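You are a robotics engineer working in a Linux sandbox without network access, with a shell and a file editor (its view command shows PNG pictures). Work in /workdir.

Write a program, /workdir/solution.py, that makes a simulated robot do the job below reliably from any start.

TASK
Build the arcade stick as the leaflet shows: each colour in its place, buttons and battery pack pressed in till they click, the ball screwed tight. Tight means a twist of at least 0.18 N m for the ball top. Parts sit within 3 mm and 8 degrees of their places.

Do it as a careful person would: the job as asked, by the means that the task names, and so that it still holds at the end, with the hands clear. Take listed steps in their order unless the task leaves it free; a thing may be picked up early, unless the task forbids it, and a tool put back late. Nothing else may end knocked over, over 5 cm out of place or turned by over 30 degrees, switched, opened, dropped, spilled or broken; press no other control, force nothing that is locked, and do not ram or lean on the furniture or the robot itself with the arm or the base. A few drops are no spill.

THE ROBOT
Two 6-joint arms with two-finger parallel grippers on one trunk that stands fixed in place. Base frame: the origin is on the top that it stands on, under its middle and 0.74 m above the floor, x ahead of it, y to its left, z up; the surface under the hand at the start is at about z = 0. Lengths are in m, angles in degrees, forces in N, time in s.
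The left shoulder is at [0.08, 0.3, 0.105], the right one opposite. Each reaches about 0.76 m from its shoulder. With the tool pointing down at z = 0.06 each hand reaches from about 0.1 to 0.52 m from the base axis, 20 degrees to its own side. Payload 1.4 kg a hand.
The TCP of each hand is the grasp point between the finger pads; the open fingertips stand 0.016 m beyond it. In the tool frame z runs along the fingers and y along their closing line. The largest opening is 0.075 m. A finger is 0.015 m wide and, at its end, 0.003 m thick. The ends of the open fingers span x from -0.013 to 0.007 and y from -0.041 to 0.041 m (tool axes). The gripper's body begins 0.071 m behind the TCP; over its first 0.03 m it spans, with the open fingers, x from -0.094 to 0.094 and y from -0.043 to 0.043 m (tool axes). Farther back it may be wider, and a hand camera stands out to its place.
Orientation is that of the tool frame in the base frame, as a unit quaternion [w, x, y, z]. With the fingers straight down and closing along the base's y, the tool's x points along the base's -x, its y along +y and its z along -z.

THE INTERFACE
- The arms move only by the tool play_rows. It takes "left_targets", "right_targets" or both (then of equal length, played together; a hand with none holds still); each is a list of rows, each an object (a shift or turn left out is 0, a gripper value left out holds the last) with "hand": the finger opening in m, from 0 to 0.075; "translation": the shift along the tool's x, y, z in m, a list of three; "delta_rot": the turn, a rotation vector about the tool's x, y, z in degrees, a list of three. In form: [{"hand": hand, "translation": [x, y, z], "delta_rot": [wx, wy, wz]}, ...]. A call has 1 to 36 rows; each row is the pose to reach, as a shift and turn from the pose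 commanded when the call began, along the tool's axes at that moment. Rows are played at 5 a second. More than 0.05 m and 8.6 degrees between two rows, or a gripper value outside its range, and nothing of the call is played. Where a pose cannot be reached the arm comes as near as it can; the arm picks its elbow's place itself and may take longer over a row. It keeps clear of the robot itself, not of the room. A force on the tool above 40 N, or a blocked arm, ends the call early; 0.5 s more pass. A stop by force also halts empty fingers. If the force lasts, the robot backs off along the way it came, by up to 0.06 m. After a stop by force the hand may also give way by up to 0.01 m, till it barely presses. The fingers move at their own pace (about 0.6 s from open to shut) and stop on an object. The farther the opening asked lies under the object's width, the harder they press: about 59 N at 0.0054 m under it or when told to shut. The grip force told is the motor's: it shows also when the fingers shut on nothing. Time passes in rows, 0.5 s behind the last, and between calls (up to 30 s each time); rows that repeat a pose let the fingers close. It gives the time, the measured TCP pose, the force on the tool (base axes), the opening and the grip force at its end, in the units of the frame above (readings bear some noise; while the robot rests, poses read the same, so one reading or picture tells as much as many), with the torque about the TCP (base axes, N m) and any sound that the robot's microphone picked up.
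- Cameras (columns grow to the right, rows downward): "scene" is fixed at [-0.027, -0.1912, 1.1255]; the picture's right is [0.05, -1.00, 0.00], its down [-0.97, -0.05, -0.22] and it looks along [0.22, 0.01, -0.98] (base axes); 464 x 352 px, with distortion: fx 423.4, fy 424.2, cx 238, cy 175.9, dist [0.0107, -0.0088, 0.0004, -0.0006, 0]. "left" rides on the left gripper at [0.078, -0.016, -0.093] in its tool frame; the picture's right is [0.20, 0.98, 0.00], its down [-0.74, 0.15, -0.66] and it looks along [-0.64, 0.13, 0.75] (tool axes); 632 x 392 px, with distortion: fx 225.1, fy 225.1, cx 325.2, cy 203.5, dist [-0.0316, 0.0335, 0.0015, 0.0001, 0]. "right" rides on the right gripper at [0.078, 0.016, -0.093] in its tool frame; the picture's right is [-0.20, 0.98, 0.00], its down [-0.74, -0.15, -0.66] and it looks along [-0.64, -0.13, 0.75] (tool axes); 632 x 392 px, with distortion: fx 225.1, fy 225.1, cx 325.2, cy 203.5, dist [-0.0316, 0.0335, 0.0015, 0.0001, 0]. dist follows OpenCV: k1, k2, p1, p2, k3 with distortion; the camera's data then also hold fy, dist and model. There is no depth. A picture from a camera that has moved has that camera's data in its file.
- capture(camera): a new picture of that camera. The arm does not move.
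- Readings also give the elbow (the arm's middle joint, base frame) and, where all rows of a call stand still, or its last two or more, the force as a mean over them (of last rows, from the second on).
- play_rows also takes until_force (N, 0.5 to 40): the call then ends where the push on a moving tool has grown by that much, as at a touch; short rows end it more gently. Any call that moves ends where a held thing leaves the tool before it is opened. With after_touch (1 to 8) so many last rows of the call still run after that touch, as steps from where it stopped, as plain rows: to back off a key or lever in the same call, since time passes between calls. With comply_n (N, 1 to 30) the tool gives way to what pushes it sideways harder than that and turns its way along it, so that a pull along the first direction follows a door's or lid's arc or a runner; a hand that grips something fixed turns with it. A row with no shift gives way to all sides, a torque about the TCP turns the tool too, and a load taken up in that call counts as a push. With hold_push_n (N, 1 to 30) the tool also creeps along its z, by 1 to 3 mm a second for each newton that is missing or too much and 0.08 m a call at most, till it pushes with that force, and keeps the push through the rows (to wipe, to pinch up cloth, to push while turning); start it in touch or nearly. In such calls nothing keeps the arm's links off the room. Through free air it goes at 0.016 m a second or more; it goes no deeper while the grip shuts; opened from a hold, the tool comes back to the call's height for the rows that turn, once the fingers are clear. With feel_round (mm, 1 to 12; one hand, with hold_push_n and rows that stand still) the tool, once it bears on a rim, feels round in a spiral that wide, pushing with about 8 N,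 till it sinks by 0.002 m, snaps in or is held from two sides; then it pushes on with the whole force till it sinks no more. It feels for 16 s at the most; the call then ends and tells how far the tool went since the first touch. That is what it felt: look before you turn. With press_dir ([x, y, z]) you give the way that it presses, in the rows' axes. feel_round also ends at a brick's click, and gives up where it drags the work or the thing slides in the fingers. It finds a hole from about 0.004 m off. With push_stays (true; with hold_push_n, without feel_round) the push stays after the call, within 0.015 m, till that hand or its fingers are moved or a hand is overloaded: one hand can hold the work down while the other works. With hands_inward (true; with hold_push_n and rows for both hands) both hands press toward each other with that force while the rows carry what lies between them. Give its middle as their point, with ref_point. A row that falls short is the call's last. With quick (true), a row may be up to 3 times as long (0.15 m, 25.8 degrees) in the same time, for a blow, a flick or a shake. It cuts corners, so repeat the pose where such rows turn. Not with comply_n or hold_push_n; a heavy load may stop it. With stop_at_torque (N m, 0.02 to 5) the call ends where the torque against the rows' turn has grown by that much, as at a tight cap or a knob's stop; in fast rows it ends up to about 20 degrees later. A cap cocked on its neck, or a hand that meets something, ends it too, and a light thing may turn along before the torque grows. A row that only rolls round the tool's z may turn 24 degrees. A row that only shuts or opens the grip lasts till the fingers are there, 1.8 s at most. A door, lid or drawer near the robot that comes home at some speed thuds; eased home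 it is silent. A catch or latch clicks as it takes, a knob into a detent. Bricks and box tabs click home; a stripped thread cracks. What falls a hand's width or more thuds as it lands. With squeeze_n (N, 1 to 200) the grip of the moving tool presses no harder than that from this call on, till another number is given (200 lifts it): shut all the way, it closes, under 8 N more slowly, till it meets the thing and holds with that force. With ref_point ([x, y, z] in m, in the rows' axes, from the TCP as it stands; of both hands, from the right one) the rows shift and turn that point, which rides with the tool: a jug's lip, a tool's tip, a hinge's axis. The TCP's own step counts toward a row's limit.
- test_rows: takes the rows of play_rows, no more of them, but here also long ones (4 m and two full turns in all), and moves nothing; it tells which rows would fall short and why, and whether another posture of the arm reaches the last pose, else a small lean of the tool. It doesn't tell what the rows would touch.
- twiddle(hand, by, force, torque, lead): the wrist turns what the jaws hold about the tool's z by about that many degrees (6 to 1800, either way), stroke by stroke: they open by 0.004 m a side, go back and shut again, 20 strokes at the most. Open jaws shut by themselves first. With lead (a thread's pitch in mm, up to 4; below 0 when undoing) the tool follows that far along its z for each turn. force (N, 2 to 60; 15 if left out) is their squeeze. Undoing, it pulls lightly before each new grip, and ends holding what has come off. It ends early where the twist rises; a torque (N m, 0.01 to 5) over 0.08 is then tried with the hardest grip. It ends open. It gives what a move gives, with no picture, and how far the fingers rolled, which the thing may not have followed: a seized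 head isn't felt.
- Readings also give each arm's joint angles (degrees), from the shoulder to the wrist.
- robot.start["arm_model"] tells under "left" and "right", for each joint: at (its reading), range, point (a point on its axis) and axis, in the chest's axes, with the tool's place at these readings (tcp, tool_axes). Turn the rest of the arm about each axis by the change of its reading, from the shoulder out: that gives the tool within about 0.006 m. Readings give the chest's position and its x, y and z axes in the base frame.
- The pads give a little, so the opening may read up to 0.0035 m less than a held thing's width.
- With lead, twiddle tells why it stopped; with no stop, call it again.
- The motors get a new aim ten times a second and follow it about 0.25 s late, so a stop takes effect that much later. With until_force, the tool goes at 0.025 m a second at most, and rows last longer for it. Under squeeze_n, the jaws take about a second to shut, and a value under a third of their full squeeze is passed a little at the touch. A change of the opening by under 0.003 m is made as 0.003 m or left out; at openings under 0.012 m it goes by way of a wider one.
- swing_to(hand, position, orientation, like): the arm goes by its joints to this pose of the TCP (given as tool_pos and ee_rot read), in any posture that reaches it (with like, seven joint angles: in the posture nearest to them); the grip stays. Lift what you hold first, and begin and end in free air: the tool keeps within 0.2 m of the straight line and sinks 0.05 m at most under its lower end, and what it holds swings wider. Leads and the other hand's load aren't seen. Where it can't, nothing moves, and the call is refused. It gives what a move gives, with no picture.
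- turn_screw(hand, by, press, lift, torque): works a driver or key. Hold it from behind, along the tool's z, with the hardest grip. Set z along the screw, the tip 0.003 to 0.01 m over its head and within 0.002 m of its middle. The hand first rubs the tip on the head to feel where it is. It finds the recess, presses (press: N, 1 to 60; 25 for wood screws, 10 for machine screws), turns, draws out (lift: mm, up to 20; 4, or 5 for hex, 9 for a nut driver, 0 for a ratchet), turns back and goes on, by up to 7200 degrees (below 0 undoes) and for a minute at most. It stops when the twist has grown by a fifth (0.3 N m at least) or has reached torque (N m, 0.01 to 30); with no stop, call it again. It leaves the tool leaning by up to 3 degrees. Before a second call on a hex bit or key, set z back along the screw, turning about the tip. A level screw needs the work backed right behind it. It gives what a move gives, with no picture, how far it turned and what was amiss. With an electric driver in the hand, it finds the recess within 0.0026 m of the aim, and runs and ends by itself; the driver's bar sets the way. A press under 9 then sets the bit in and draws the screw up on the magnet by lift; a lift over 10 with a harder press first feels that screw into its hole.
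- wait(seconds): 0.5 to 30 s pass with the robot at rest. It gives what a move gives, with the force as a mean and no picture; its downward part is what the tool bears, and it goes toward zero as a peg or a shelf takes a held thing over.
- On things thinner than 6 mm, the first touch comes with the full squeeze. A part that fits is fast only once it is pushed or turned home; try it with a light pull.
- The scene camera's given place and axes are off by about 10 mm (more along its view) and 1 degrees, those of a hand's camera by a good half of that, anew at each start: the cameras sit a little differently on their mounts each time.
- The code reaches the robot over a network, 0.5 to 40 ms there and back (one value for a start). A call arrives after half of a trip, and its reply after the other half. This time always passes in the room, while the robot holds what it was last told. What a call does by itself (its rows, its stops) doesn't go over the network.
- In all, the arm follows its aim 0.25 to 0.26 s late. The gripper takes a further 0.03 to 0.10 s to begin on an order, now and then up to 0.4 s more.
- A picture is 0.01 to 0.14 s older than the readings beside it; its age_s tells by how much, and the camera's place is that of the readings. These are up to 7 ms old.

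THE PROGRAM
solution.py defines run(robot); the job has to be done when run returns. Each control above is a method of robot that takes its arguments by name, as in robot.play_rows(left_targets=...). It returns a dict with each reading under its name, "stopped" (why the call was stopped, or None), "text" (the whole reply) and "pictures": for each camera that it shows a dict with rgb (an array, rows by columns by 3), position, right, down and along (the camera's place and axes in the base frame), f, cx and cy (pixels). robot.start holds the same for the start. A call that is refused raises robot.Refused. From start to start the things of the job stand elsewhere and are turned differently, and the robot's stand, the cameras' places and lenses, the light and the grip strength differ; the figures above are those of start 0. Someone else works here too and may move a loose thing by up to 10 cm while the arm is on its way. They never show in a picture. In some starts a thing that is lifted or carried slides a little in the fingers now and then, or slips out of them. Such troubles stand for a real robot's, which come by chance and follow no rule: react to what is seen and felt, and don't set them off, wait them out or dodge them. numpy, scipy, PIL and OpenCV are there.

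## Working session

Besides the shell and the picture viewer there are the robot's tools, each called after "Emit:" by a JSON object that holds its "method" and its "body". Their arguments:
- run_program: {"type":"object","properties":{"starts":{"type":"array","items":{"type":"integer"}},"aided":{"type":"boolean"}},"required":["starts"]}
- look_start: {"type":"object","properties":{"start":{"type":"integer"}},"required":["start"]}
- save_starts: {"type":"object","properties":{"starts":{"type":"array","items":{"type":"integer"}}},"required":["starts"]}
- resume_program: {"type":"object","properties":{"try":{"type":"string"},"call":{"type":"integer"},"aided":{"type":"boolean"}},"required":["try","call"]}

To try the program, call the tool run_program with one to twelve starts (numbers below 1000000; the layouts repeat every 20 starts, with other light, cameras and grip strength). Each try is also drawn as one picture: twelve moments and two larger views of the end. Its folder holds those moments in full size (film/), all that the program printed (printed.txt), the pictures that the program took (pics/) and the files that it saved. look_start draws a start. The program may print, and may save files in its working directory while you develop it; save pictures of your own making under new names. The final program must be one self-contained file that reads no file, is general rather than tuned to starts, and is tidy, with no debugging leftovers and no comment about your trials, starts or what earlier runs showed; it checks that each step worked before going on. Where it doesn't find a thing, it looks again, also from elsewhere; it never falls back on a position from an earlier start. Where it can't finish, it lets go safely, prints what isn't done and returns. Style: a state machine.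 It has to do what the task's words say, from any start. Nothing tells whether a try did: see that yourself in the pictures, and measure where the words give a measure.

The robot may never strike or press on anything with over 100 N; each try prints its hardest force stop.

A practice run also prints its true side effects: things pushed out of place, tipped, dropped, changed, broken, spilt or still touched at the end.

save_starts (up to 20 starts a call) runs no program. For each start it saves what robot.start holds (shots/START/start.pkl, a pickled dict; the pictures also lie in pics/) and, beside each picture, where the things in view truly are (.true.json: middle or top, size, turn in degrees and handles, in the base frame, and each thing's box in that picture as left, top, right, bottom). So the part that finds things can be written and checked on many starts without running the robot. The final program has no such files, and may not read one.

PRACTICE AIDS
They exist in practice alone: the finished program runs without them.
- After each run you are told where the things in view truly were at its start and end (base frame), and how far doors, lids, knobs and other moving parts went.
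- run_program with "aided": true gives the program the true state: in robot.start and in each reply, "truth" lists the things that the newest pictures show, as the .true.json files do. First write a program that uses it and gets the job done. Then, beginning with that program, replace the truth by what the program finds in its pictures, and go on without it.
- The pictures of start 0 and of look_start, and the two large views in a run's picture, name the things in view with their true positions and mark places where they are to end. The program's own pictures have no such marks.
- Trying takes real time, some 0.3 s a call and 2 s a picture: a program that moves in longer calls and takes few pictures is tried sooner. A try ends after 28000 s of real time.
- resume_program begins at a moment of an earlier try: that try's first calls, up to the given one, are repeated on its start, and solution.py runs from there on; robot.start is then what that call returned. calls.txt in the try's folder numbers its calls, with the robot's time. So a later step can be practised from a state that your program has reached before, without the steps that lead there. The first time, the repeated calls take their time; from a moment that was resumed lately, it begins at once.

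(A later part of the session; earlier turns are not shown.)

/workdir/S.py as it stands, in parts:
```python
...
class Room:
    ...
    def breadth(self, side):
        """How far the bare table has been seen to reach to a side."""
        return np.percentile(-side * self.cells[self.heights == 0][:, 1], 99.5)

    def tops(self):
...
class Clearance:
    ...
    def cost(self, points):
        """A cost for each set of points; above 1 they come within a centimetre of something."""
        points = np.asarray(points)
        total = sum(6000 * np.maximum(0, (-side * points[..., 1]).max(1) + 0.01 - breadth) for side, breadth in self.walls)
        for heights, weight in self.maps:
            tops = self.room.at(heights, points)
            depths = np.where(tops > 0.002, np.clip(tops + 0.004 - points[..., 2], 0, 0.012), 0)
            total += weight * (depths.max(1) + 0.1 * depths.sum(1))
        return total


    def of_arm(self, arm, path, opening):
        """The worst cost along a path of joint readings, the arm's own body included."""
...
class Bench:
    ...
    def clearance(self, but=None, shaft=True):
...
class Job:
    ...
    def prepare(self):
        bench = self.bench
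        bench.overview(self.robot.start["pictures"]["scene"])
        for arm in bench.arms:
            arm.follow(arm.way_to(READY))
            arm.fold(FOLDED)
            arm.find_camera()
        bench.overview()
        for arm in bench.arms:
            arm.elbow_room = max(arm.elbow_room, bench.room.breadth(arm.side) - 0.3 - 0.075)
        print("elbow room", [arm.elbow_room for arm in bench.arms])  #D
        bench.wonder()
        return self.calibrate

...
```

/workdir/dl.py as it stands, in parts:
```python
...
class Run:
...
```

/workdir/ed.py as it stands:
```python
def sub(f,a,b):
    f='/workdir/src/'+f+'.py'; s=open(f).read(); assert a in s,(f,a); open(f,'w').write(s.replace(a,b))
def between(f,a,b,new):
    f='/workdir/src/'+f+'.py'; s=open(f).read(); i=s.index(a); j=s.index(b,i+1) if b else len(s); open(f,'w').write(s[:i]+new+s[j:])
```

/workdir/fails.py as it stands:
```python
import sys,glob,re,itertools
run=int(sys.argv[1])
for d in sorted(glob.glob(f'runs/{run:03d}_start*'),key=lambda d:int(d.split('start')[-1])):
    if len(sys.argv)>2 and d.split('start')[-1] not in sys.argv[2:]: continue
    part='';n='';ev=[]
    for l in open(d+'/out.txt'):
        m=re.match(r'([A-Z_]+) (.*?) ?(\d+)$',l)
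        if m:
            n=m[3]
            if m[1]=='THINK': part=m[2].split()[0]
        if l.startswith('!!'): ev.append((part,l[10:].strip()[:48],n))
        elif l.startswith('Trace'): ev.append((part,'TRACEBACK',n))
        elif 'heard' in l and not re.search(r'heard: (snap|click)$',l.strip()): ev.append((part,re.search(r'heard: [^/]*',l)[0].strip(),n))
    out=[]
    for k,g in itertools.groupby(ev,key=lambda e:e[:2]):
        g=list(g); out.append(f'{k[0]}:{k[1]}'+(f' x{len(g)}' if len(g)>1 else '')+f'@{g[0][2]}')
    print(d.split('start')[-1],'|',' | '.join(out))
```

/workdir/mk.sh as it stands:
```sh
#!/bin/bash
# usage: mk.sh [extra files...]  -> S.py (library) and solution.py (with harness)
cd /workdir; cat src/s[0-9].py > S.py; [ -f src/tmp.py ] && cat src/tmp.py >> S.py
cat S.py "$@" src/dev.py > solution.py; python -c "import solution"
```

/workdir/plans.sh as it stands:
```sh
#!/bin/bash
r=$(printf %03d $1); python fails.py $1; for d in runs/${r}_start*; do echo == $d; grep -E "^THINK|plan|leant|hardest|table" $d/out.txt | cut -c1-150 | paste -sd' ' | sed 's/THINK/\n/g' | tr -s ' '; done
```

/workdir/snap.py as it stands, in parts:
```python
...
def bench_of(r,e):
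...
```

Emit:
{"method": "run_program", "body": {"starts": [42,43,51,53], "aided": true}}

```text
start 42: the program ran to its end; ended at 418 s after 244 calls; force stops 0; side effects: none; picture: runs/020_start42/film.png
truly, at the start (base frame, m): arcade stick case middle [0.282, -0.144, 0.044], turned -94.0 degrees; dust cover middle [0.34, 0.085, 0.004], turned -63.0 degrees; lever sleeve middle [0.31, 0.139, 0.011], turned -61.0 degrees; red arcade button middle [0.249, -0.337, 0.014], turned -99.0 degrees; yellow arcade button middle [0.153, 0.148, 0.014], turned -60.0 degrees; green arcade button middle [0.256, -0.414, 0.014], turned -107.0 degrees; blue arcade button middle [0.099, 0.008, 0.014], turned -97.0 degrees; orange arcade button middle [0.111, -0.417, 0.014], turned -110.0 degrees; white arcade button middle [0.238, 0.136, 0.014], turned -126.0 degrees; purple arcade button middle [0.254, 0.059, 0.014], turned -92.0 degrees; small black button middle [0.393, -0.345, 0.014], turned -69.0 degrees; small black button middle [0.313, -0.451, 0.014], turned -83.0 degrees; battery pack middle [0.384, -0.421, 0.016], turned -83.0 degrees; ball top middle [0.425, 0.126, 0.016], turned -100.0 degrees; folded white t-shirt middle [0.294, 0.32, 0.031], turned -89.0 degrees; folded yellow t-shirt middle [0.286, 0.312, 0.01], turned -91.0 degrees
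truly, at the end (base frame, m): arcade stick case middle [0.282, -0.144, 0.044], turned -94.0 degrees; dust cover middle [0.34, 0.085, 0.004], turned -63.0 degrees; lever sleeve middle [0.31, 0.139, 0.011], turned -61.0 degrees; red arcade button middle [0.249, -0.337, 0.014], turned -99.0 degrees; yellow arcade button middle [0.153, 0.148, 0.014], turned -60.0 degrees; green arcade button middle [0.256, -0.414, 0.014], turned -107.0 degrees; blue arcade button middle [0.099, 0.008, 0.014], turned -97.0 degrees; orange arcade button middle [0.241, -0.129, 0.046], turned -82.0 degrees; white arcade button middle [0.238, 0.136, 0.014], turned -126.0 degrees; purple arcade button middle [0.254, 0.059, 0.014], turned -92.0 degrees; pink arcade button middle [0.237, -0.261, 0.046], turned -62.0 degrees; small black button middle [0.393, -0.345, 0.014], turned -69.0 degrees; small black button middle [0.313, -0.451, 0.014], turned -83.0 degrees; battery pack middle [0.384, -0.421, 0.016], turned -83.0 degrees; ball top middle [0.425, 0.126, 0.016], turned -100.0 degrees; leaflet middle [0.555, -0.179, 0.133], turned -98.0 degrees
The arcade stick is built.
END calls 244 pics 42 real 389 sim 418.5

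start 43: the program ran to its end; ended at 423 s after 256 calls; force stops 0; side effects: none; picture: runs/020_start43/film.png
truly, at the start (base frame, m): arcade stick case middle [0.258, -0.023, 0.044], turned -85.0 degrees; dust cover middle [0.321, 0.182, 0.004], turned -110.0 degrees; lever sleeve middle [0.404, 0.112, 0.011], turned -113.0 degrees; red arcade button middle [0.371, -0.252, 0.014], turned -89.0 degrees; yellow arcade button middle [0.124, 0.21, 0.014], turned -115.0 degrees; green arcade button middle [0.25, -0.266, 0.014], turned -74.0 degrees; blue arcade button middle [0.076, 0.077, 0.014], turned -71.0 degrees; orange arcade button middle [0.141, -0.298, 0.014], turned -71.0 degrees; white arcade button middle [0.217, 0.247, 0.014], turned -110.0 degrees; purple arcade button middle [0.239, 0.181, 0.014], turned -122.0 degrees; pink arcade button middle [0.094, -0.152, 0.014], turned -96.0 degrees; small black button middle [0.307, -0.25, 0.014], turned -68.0 degrees; small black button middle [0.324, -0.332, 0.014], turned -55.0 degrees; battery pack middle [0.466, -0.236, 0.016], turned -75.0 degrees; ball top middle [0.392, 0.252, 0.016], turned -99.0 degrees; folded white t-shirt middle [0.294, 0.42, 0.031], turned -89.0 degrees
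truly, at the end (base frame, m): arcade stick case middle [0.258, -0.023, 0.044], turned -85.0 degrees; dust cover middle [0.321, 0.182, 0.004], turned -110.0 degrees; lever sleeve middle [0.404, 0.112, 0.011], turned -113.0 degrees; red arcade button middle [0.371, -0.252, 0.014], turned -89.0 degrees; yellow arcade button middle [0.275, -0.054, 0.046], turned -70.0 degrees; green arcade button middle [0.25, -0.266, 0.014], turned -74.0 degrees; blue arcade button middle [0.076, 0.077, 0.014], turned -71.0 degrees; orange arcade button middle [0.215, -0.015, 0.046], turned 83.0 degrees; white arcade button middle [0.217, 0.247, 0.014], turned -110.0 degrees; purple arcade button middle [0.239, 0.181, 0.014], turned -122.0 degrees; pink arcade button middle [0.232, -0.146, 0.046], turned -121.0 degrees; small black button middle [0.307, -0.25, 0.014], turned -68.0 degrees; small black button middle [0.324, -0.332, 0.014], turned -55.0 degrees; battery pack middle [0.47, -0.236, 0.016], turned -75.0 degrees; ball top middle [0.392, 0.252, 0.016], turned -99.0 degrees
The arcade stick is built.
END calls 256 pics 48 real 425 sim 423.5

start 51: the program ran to its end; ended at 423 s after 211 calls; force stops 0; side effects: none; picture: runs/020_start51/film.png
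truly, at the start (base frame, m): arcade stick case middle [0.256, -0.024, 0.044], turned -79.0 degrees; dust cover middle [0.336, 0.194, 0.004], turned -85.0 degrees; lever sleeve middle [0.368, 0.258, 0.011], turned -101.0 degrees; red arcade button middle [0.243, -0.233, 0.014], turned -101.0 degrees; yellow arcade button middle [0.182, 0.238, 0.014], turned -111.0 degrees; green arcade button middle [0.265, -0.302, 0.014], turned -68.0 degrees; blue arcade button middle [0.204, 0.182, 0.014], turned -86.0 degrees; orange arcade button middle [0.156, -0.331, 0.014], turned -72.0 degrees; white arcade button middle [0.262, 0.263, 0.014], turned -79.0 degrees; purple arcade button middle [0.263, 0.189, 0.014], turned -85.0 degrees; pink arcade button middle [0.101, -0.126, 0.014], turned -113.0 degrees; small black button middle [0.301, -0.227, 0.014], turned -58.0 degrees; small black button middle [0.32, -0.314, 0.014], turned -92.0 degrees; battery pack middle [0.385, -0.285, 0.016], turned -73.0 degrees; ball top middle [0.417, 0.198, 0.016], turned -115.0 degrees; folded white t-shirt middle [0.294, 0.42, 0.031], turned -89.0 degrees
truly, at the end (base frame, m): arcade stick case middle [0.256, -0.024, 0.044], turned -79.0 degrees; dust cover middle [0.336, 0.194, 0.004], turned -85.0 degrees; lever sleeve middle [0.368, 0.258, 0.011], turned -101.0 degrees; red arcade button middle [0.243, -0.233, 0.014], turned -101.0 degrees; yellow arcade button middle [0.276, -0.053, 0.046], turned -140.0 degrees; green arcade button middle [0.265, -0.302, 0.014], turned -68.0 degrees; blue arcade button middle [0.204, 0.182, 0.014], turned -86.0 degrees; orange arcade button middle [0.213, -0.02, 0.046], turned -37.0 degrees; white arcade button middle [0.262, 0.263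, 0.014], turned -79.0 degrees; purple arcade button middle [0.263, 0.189, 0.014], turned -85.0 degrees; pink arcade button middle [0.101, -0.126, 0.014], turned -113.0 degrees; small black button middle [0.301, -0.227, 0.014], turned -58.0 degrees; small black button middle [0.32, -0.314, 0.014], turned -92.0 degrees; battery pack middle [0.385, -0.285, 0.016], turned -73.0 degrees; ball top middle [0.417, 0.198, 0.016], turned -115.0 degrees
The arcade stick is built.
END calls 211 pics 47 real 380 sim 423.4

start 53: the program ran to its end; ended at 522 s after 317 calls; force stops 0; side effects: none; picture: runs/020_start53/film.png
truly, at the start (base frame, m): arcade stick case middle [0.298, -0.038, 0.044], turned -86.0 degrees; dust cover middle [0.312, 0.181, 0.004], turned -69.0 degrees; lever sleeve middle [0.384, 0.182, 0.011], turned -64.0 degrees; red arcade button middle [0.275, -0.234, 0.014], turned -92.0 degrees; yellow arcade button middle [0.13, 0.17, 0.014], turned -121.0 degrees; green arcade button middle [0.379, -0.319, 0.014], turned -97.0 degrees; blue arcade button middle [0.066, 0.145, 0.014], turned -78.0 degrees; orange arcade button middle [0.173, -0.325, 0.014], turned -90.0 degrees; white arcade button middle [0.212, 0.249, 0.014], turned -99.0 degrees; purple arcade button middle [0.223, 0.192, 0.014], turned -75.0 degrees; pink arcade button middle [0.167, -0.237, 0.014], turned -120.0 degrees; small black button middle [0.382, -0.231, 0.014], turned -87.0 degrees; small black button middle [0.325, -0.245, 0.014], turned -100.0 degrees; battery pack middle [0.465, -0.266, 0.016], turned -89.0 degrees; ball top middle [0.377, 0.233, 0.016], turned -69.0 degrees; folded white t-shirt middle [0.294, 0.42, 0.031], turned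 -89.0 degrees
truly, at the end (base frame, m): arcade stick case middle [0.298, -0.038, 0.044], turned -86.0 degrees; dust cover middle [0.312, 0.181, 0.004], turned -69.0 degrees; lever sleeve middle [0.384, 0.182, 0.011], turned -64.0 degrees; red arcade button middle [0.275, -0.234, 0.014], turned -92.0 degrees; yellow arcade button middle [0.314, -0.069, 0.046], turned -130.0 degrees; green arcade button middle [0.379, -0.319, 0.014], turned -97.0 degrees; blue arcade button middle [0.314, -0.157, 0.046], turned 167.0 degrees; orange arcade button middle [0.255, -0.029, 0.046], turned -86.0 degrees; white arcade button middle [0.268, -0.072, 0.046], turned 147.0 degrees; purple arcade button middle [0.223, 0.192, 0.014], turned -75.0 degrees; pink arcade button middle [0.268, -0.16, 0.046], turned -85.0 degrees; small black button middle [0.382, -0.231, 0.014], turned -87.0 degrees; small black button middle [0.325, -0.245, 0.014], turned -100.0 degrees; battery pack middle [0.465, -0.266, 0.016], turned -89.0 degrees; ball top middle [0.377, 0.233, 0.016], turned -69.0 degrees
The arcade stick is built.
END calls 317 pics 55 real 464 sim 521.9
```

```bash
cd /workdir && sed -i 's/"^THINK|plan|leant|hardest|table"/"^THINK|plan|  rest|hardest|table"/' plans.sh && ./plans.sh 20 | cut -c1-260
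```

```text
42 | orange:not where it was@97 | orange:set down for a new grasp@129 | pink:set down for a new grasp@196
43 | orange:set down for a new grasp@129 | orange:not where it was@139 | orange:no way to take it x4@142 | orange:set down for a new grasp@173
51 | orange:not where it was@170
53 | yellow:not where it was@95
== runs/020_start42

 orange button 84 plan right True tilt 30 lean 0 cost 106.5 yaw -10 [-40. 10. 134. 63. 104. -27.] [ 55.7 -428.98] 
 orange button 100 
 orange button 103 plan right False tilt 17 lean -17 cost 1.1 yaw 20 [-40. -19. 149. 36. 97. -62.] [ 121.17 -481.62] table 3.7 push 18.7 rest (np.float64(0.6), array([ 260., -390.]), array([ -6., 7., 112., 59., 106., -7.])) 
 orange button 137 plan right True tilt 0 lean 0 cost 0.2 yaw -10 [-18. 13. 115. 52. 89. -8.] [ 260.98 -394.56] table 0.7 push 6.9 
 pink button 166 plan right False tilt 34 lean 17 cost 45.6 yaw -10 [-33. 11. 135. 68. 88. -29.] [ 73.08 -367.32] table 4.3 push 16.3 rest (np.float64(19.4), array([ 260., -370.]), array([-40., -23., 149., 34., 62., 100.])) 
 pink button 205 plan right True tilt 0 lean 0 cost 0.5 yaw -40 [-17. 13. 116. 52. 89. 22.] [ 267.24 -371.46] table 0.1 push 10.0
== runs/020_start43

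 yellow button 63 plan left True tilt 10 lean 0 cost 12.1 yaw -10 [ 34. -14. 145. 59. 84. 22.] [138.54 215.91] table -0.1 push 13.1 
 orange button 103 plan right False tilt 26 lean -17 cost 31.0 yaw -20 [ 1. 1. 140. 66. 98. 24.] [ 150.83 -302.52] table 1.9 push 17.1 rest (np.float64(2.2), array([ 400., -350.]), array([ 7., 30., 86., 74., 115., -30.])) 
 orange button 137 plan right True tilt 0 lean 0 cost 0.9 yaw 0 [ -8. 28. 94. 59. 90. -10.] [ 401.46 -353.91] 
 orange button 142 
 orange button 145 
 orange button 148 
 orange button 151 
 orange button 154 plan right False tilt 34 lean -17 cost 116.9 yaw 40 [ 0. 30. 105. 61. 121. -33.] [ 342.68 -406.49] table 2.7 push 8.6 rest (np.float64(17.3), array([ 440., -330.]), array([ 15., 25., 98., 57., 124., -62.])) 
 orange button 181 plan right True tilt 0 lean 0 cost 0.1 yaw -10 [-5. 37. 81. 64. 90. 3.] [ 443.21 -330.63] table -1.5 push 6.2 
 pink button 216 plan right True tilt 0 lean 0 cost 9.2 yaw 50 [ 69. -12. 141. 52. 90. 17.] [ 108.3 -149.9] table 1.9 push 14.8
== runs/020_start51

 yellow button 85 plan left True tilt 0 lean 0 cost 5.5 yaw 20 [ 15. -22. 148. 51. 87. 38.] [176.82 242.94] table 1.6 push 15.7 
 orange button 128 
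 orange button 167 plan right False tilt 26 lean 17 cost 12.0 yaw 30 [ -6. -0. 140. 63. 90. -38.] [ 146.02 -329.27] 
 orange button 173 
 orange button 176 plan right True tilt 10 lean 0 cost 1.1 yaw 10 [-13. 5. 127. 54. 95. -21.] [ 237.06 -364.95] table -0.5 push 8.4
== runs/020_start53

 yellow button 86 plan left True tilt 0 lean 0 cost 3.0 yaw -20 [ 54. -16. 144. 51. 90. 31.] [122.85 177.77] 
 yellow button 98 
 yellow button 101 plan left True tilt 0 lean 0 cost 1.7 yaw -160 [ 72. -10. 139. 50. 90. -90.] [159.16 128.28] table 0.1 push 14.0 
 blue button 141 plan left True tilt 20 lean 0 cost 2.3 yaw -60 [ 78. 9. 128. 61. 84. 15.] [ 60.43 150.86] table 2.4 push 12.2 
 orange button 191 plan right True tilt 10 lean 0 cost 25.4 yaw 50 [ 12. -21. 149. 57. 97. -39.] [ 171.81 -320.67] table 0.1 push 16.7 
 white button 232 plan left True tilt 20 lean 0 cost 2.2 yaw 80 [ 26. -19. 144. 60. 109. 105.] [205.23 256.87] table -1.1 push 12.2 
 pink button 269 plan right True tilt 0 lean 0 cost 5.3 yaw -10 [ 23. -26. 149. 53. 91. 31.] [ 166.29 -232.55] table -0.2 push 14.1
```

```bash
cd /workdir && cat wall.py | head -30; cat > t.py <<'P'
from snap import *
ims=[]
for st,k in ((43,4),(42,1),(51,2),(53,3)):
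    r=Run(20,st); S=[e for e in r.L if e['call']=='snap']; e=S[k]; b,me,part=bench_of(r,e); cl=b.clearance(but=me)
    T=b.room.heights==0; ys=-b.room.cells[...,1]
    print(st,cl.walls,[round(float(np.max(np.where(T[i:i+10],ys[i:i+10],0))),3) for i in range(20,170,10)])
    h=cl.heights; im=cv2.applyColorMap((np.clip(h/.2,0,1)**.5*255).astype('u1'),cv2.COLORMAP_JET)[::-1,::-1][:,230:330]
    ims.append(cv2.resize(im,None,fx=3,fy=3,interpolation=cv2.INTER_NEAREST))
cv2.imwrite('v/a.png',np.hstack(ims))
P
python t.py; python snap.py 20 43 4 | cut -c1-200
```

```text
from dl import *
for st,n in ((51,387),(42,701),(43,0),(53,0),(46,0)):
    r=Run(15,st)
    sc=[i+1 for i,e in enumerate(r.caps) if e['kw']['camera']=='scene'][0]
    v=View(r.pic(sc)); room=Room(); room.carve(v,v.table(),2); b=[room.breadth(s) for s in(-1,1)]
    for e in r.looks[8:]:
        if e['n']>70 and e['who'] in('visit','approach'): w=r.view(e); room.carve(w,w.table(),.5)
    cal=[l for l in open(r.dir+'/out.txt') if l.startswith('cal right')][0]; x=np.array(re.findall(r'-?\d+\.\d*',cal),float)
    print(st,np.array(b),[room.breadth(s) for s in(-1,1)],x)
    if n:
        q=np.delete(reply(r,n)['right_joint angles'],2)+x[3:]; F=shift(*x[:3]*1e-3)@np.array(links(1,q))
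        print('  elbow',F[1][1,3],'wrist',F[2][1,3],'flange',F[3][1,3],'motor',carry(F[2],WRIST_MOTOR)[:,1].min(),'hand',carry(F[4],hand_points(.048))[:,1].min())
43 [(-1, np.float64(0.685)), (1, np.float64(0.42999999999999994))] [0.42, 0.42, 0.425, 0.425, 0.44, 0.44, 0.42, 0.435, 0.44, 0.44, 0.435, 0.44, 0.44, 0.435, 0.435]
42 [(-1, np.float64(0.51)), (1, np.float64(0.5449999999999999))] [0.545, 0.545, 0.545, 0.545, 0.545, 0.545, 0.55, 0.545, 0.55, 0.55, 0.55, 0.55, 0.51, 0.51, 0.485]
51 [(-1, np.float64(0.7150000000000001)), (1, np.float64(0.42999999999999994))] [0.425, 0.43, 0.435, 0.435, 0.435, 0.435, 0.43, 0.43, 0.43, 0.43, 0.43, 0.43, 0.43, 0.435, 0.43]
53 [(-1, np.float64(0.8300000000000001)), (1, np.float64(0.42499999999999993))] [0.425, 0.425, 0.435, 0.44, 0.44, 0.435, 0.43, 0.43, 0.43, 0.425, 0.425, 0.425, 0.425, 0.425, 0.42]
[(63, 'yellow button'), (103, 'orange button'), (137, 'orange button'), (142, 'orange button'), (145, 'orange button'), (148, 'orange button'), (151, 'orange button'), (154, 'orange button'), (181, 'o
place [ 342.68 -406.49   -2.55] base [4.37 1.23 1.52] [-0.51  0.22  0.01 -1.74 -0.05  1.41] walls [(-1, np.float64(0.685)), (1, np.float64(0.42999999999999994))] true [[0.215, -0.015, 0.046]]
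82 tilt 40 lean 0 yaw 90 wall 60 map 22 crowd 0 True [179. 159. 168. 181. 161. 169.] [  8.  18. 128.  42. 130. -81.]
83 tilt -40 lean 0 yaw 270 wall 64 map 19 crowd 0 True [179. 164. 174. 178. 162. 173.] [ -5.   7. 126.  45. 130.  82.]
100 tilt 40 lean 10 yaw 90 wall 76 map 25 crowd 0 True [181. 160. 168. 183. 163. 169.] [  7.  24. 120.  53. 129. -83.]
100 tilt 40 lean -10 yaw 90 wall 76 map 24 crowd 0 True [173. 155. 166. 172. 156. 162.] [  8.  13. 135.  30. 131. -81.]
102 tilt -40 lean 10 yaw 270 wall 80 map 23 crowd 0 True [169. 154. 166. 166. 153. 165.] [ -6.  -1. 135.  32. 129.  81.]
103 tilt 40 lean 17 yaw 100 wall 80 map 22 crowd 0 True [165. 145. 154. 167. 147. 157.] [  8.  22. 124.  50. 131. -95.]
104 tilt -40 lean -10 yaw 270 wall 80 map 25 crowd 0 True [191. 176. 177. 189. 174. 176.] [ -5.  16. 116.  56. 131.  82.]
105 tilt 40 lean 10 yaw 100 wall 84 map 21 crowd 0 True [163. 144. 155. 166. 146. 157.] [  8.  17. 129.  43. 130. -94.]

82 tilt 40 lean 0 yaw 90 wall 60 map 22 crowd 0 True [179. 159. 168. 181. 161. 169.] [  8.  18. 128.  42. 130. -81.]
83 tilt -40 lean 0 yaw 270 wall 64 map 19 crowd 0 True [179. 164. 174. 178. 162. 173.] [ -5.   7. 126.  45. 130.  82.]
114 tilt 40 lean 0 yaw 100 wall 91 map 22 crowd 0 True [161. 142. 154. 164. 145. 156.] [  9.  11. 137.  32. 130. -94.]
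122 tilt 40 lean 0 yaw 80 wall 91 map 30 crowd 0 True [191. 173. 167. 191. 174. 162.] [  7.  24. 119.  52. 128. -70.]
100 tilt 40 lean 10 yaw 90 wall 76 map 25 crowd 0 True [181. 160. 168. 183. 163. 169.] [  7.  24. 120.  53. 129. -83.]
100 tilt 40 lean -10 yaw 90 wall 76 map 24 crowd 0 True [173. 155. 166. 172. 156. 162.] [  8.  13. 135.  30. 131. -81.]
102 tilt -40 lean 10 yaw 270 wall 80 map 23 crowd 0 True [169. 154. 166. 166. 153. 165.] [ -6.  -1. 135.  32. 129.  81.]
104 tilt -40 lean -10 yaw 270 wall 80 map 25 crowd 0 True [191. 176. 177. 189. 174. 176.] [ -5.  16. 116.  56. 131.  82.]
```

```bash
cd /workdir && python - <<'P'
from ed import *
sub('s5','''        return np.percentile(-side * self.cells[self.heights == 0][:, 1], 99.5)
''','''        reaches = np.where(self.heights == 0, -side * self.cells[..., 1], 0).max(1)
        return np.percentile(reaches[reaches > 0], 85)
''')
sub('s5','''sum(6000 * np.maximum(0, (-side * points[..., 1]).max(1) + 0.01 - breadth) for side, breadth in self.walls)''',
'''sum(np.interp((-side * points[..., 1]).max(1) - breadth, (-0.03, -0.008, 0.003, 0.2), (0, 6, 60, 2500)) for side, breadth in self.walls)''')
sub('s5','''        return total


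    def of_arm''','''        return total

    def of_arm''')
sub('s8','- 0.3 - 0.075)','- 0.3 - 0.08)')
P
./mk.sh; python snap.py 20 43 4 | cut -c1-200 | head -6; python snap.py 20 42 1 | cut -c1-200 | head -5 | tail -4
```

```text
[(63, 'yellow button'), (103, 'orange button'), (137, 'orange button'), (142, 'orange button'), (145, 'orange button'), (148, 'orange button'), (151, 'orange button'), (154, 'orange button'), (181, 'o
place [ 342.68 -406.49   -2.55] base [4.37 1.23 1.52] [-0.51  0.22  0.01 -1.74 -0.05  1.41] walls [(-1, np.float64(0.6950000000000001)), (1, np.float64(0.43499999999999994))] true [[0.215, -0.015, 0.0
43 tilt 40 lean 0 yaw 90 wall 30 map 12 crowd 0 True [179. 159. 168. 181. 161. 169.] [  8.  18. 128.  42. 130. -81.]
43 tilt -40 lean 0 yaw 270 wall 34 map 9 crowd 0 True [179. 164. 174. 178. 162. 173.] [ -5.   7. 126.  45. 130.  82.]
58 tilt 40 lean -10 yaw 90 wall 46 map 12 crowd 0 True [173. 155. 166. 172. 156. 162.] [  8.  13. 135.  30. 131. -81.]
58 tilt 40 lean 10 yaw 90 wall 46 map 12 crowd 0 True [181. 160. 168. 183. 163. 169.] [  7.  24. 120.  53. 129. -83.]
place [ 121.17 -481.62   -1.48] base [-50.43  -1.95  -0.15] [-1.27 -0.07 -0.21 -0.18  0.64 -0.4 ] walls [(-1, np.float64(0.52)), (1, np.float64(0.5449999999999999))] true [[0.241, -0.129, 0.046]]
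0 tilt 10 lean -17 yaw 20 wall 0 map 0 crowd 0 True [56. 73. 80. 54. 70. 78.] [-33. -11. 145.  39. 107. -54.]
1 tilt 20 lean -17 yaw 30 wall 0 map 1 crowd 0 True [57. 79. 85. 58. 76. 82.] [-27.  -7. 146.  39. 115. -55.]
1 tilt 20 lean -10 yaw 20 wall 0 map 1 crowd 0 True [70. 87. 88. 70. 85. 86.] [-30.   2. 136.  48. 111. -49.]
```

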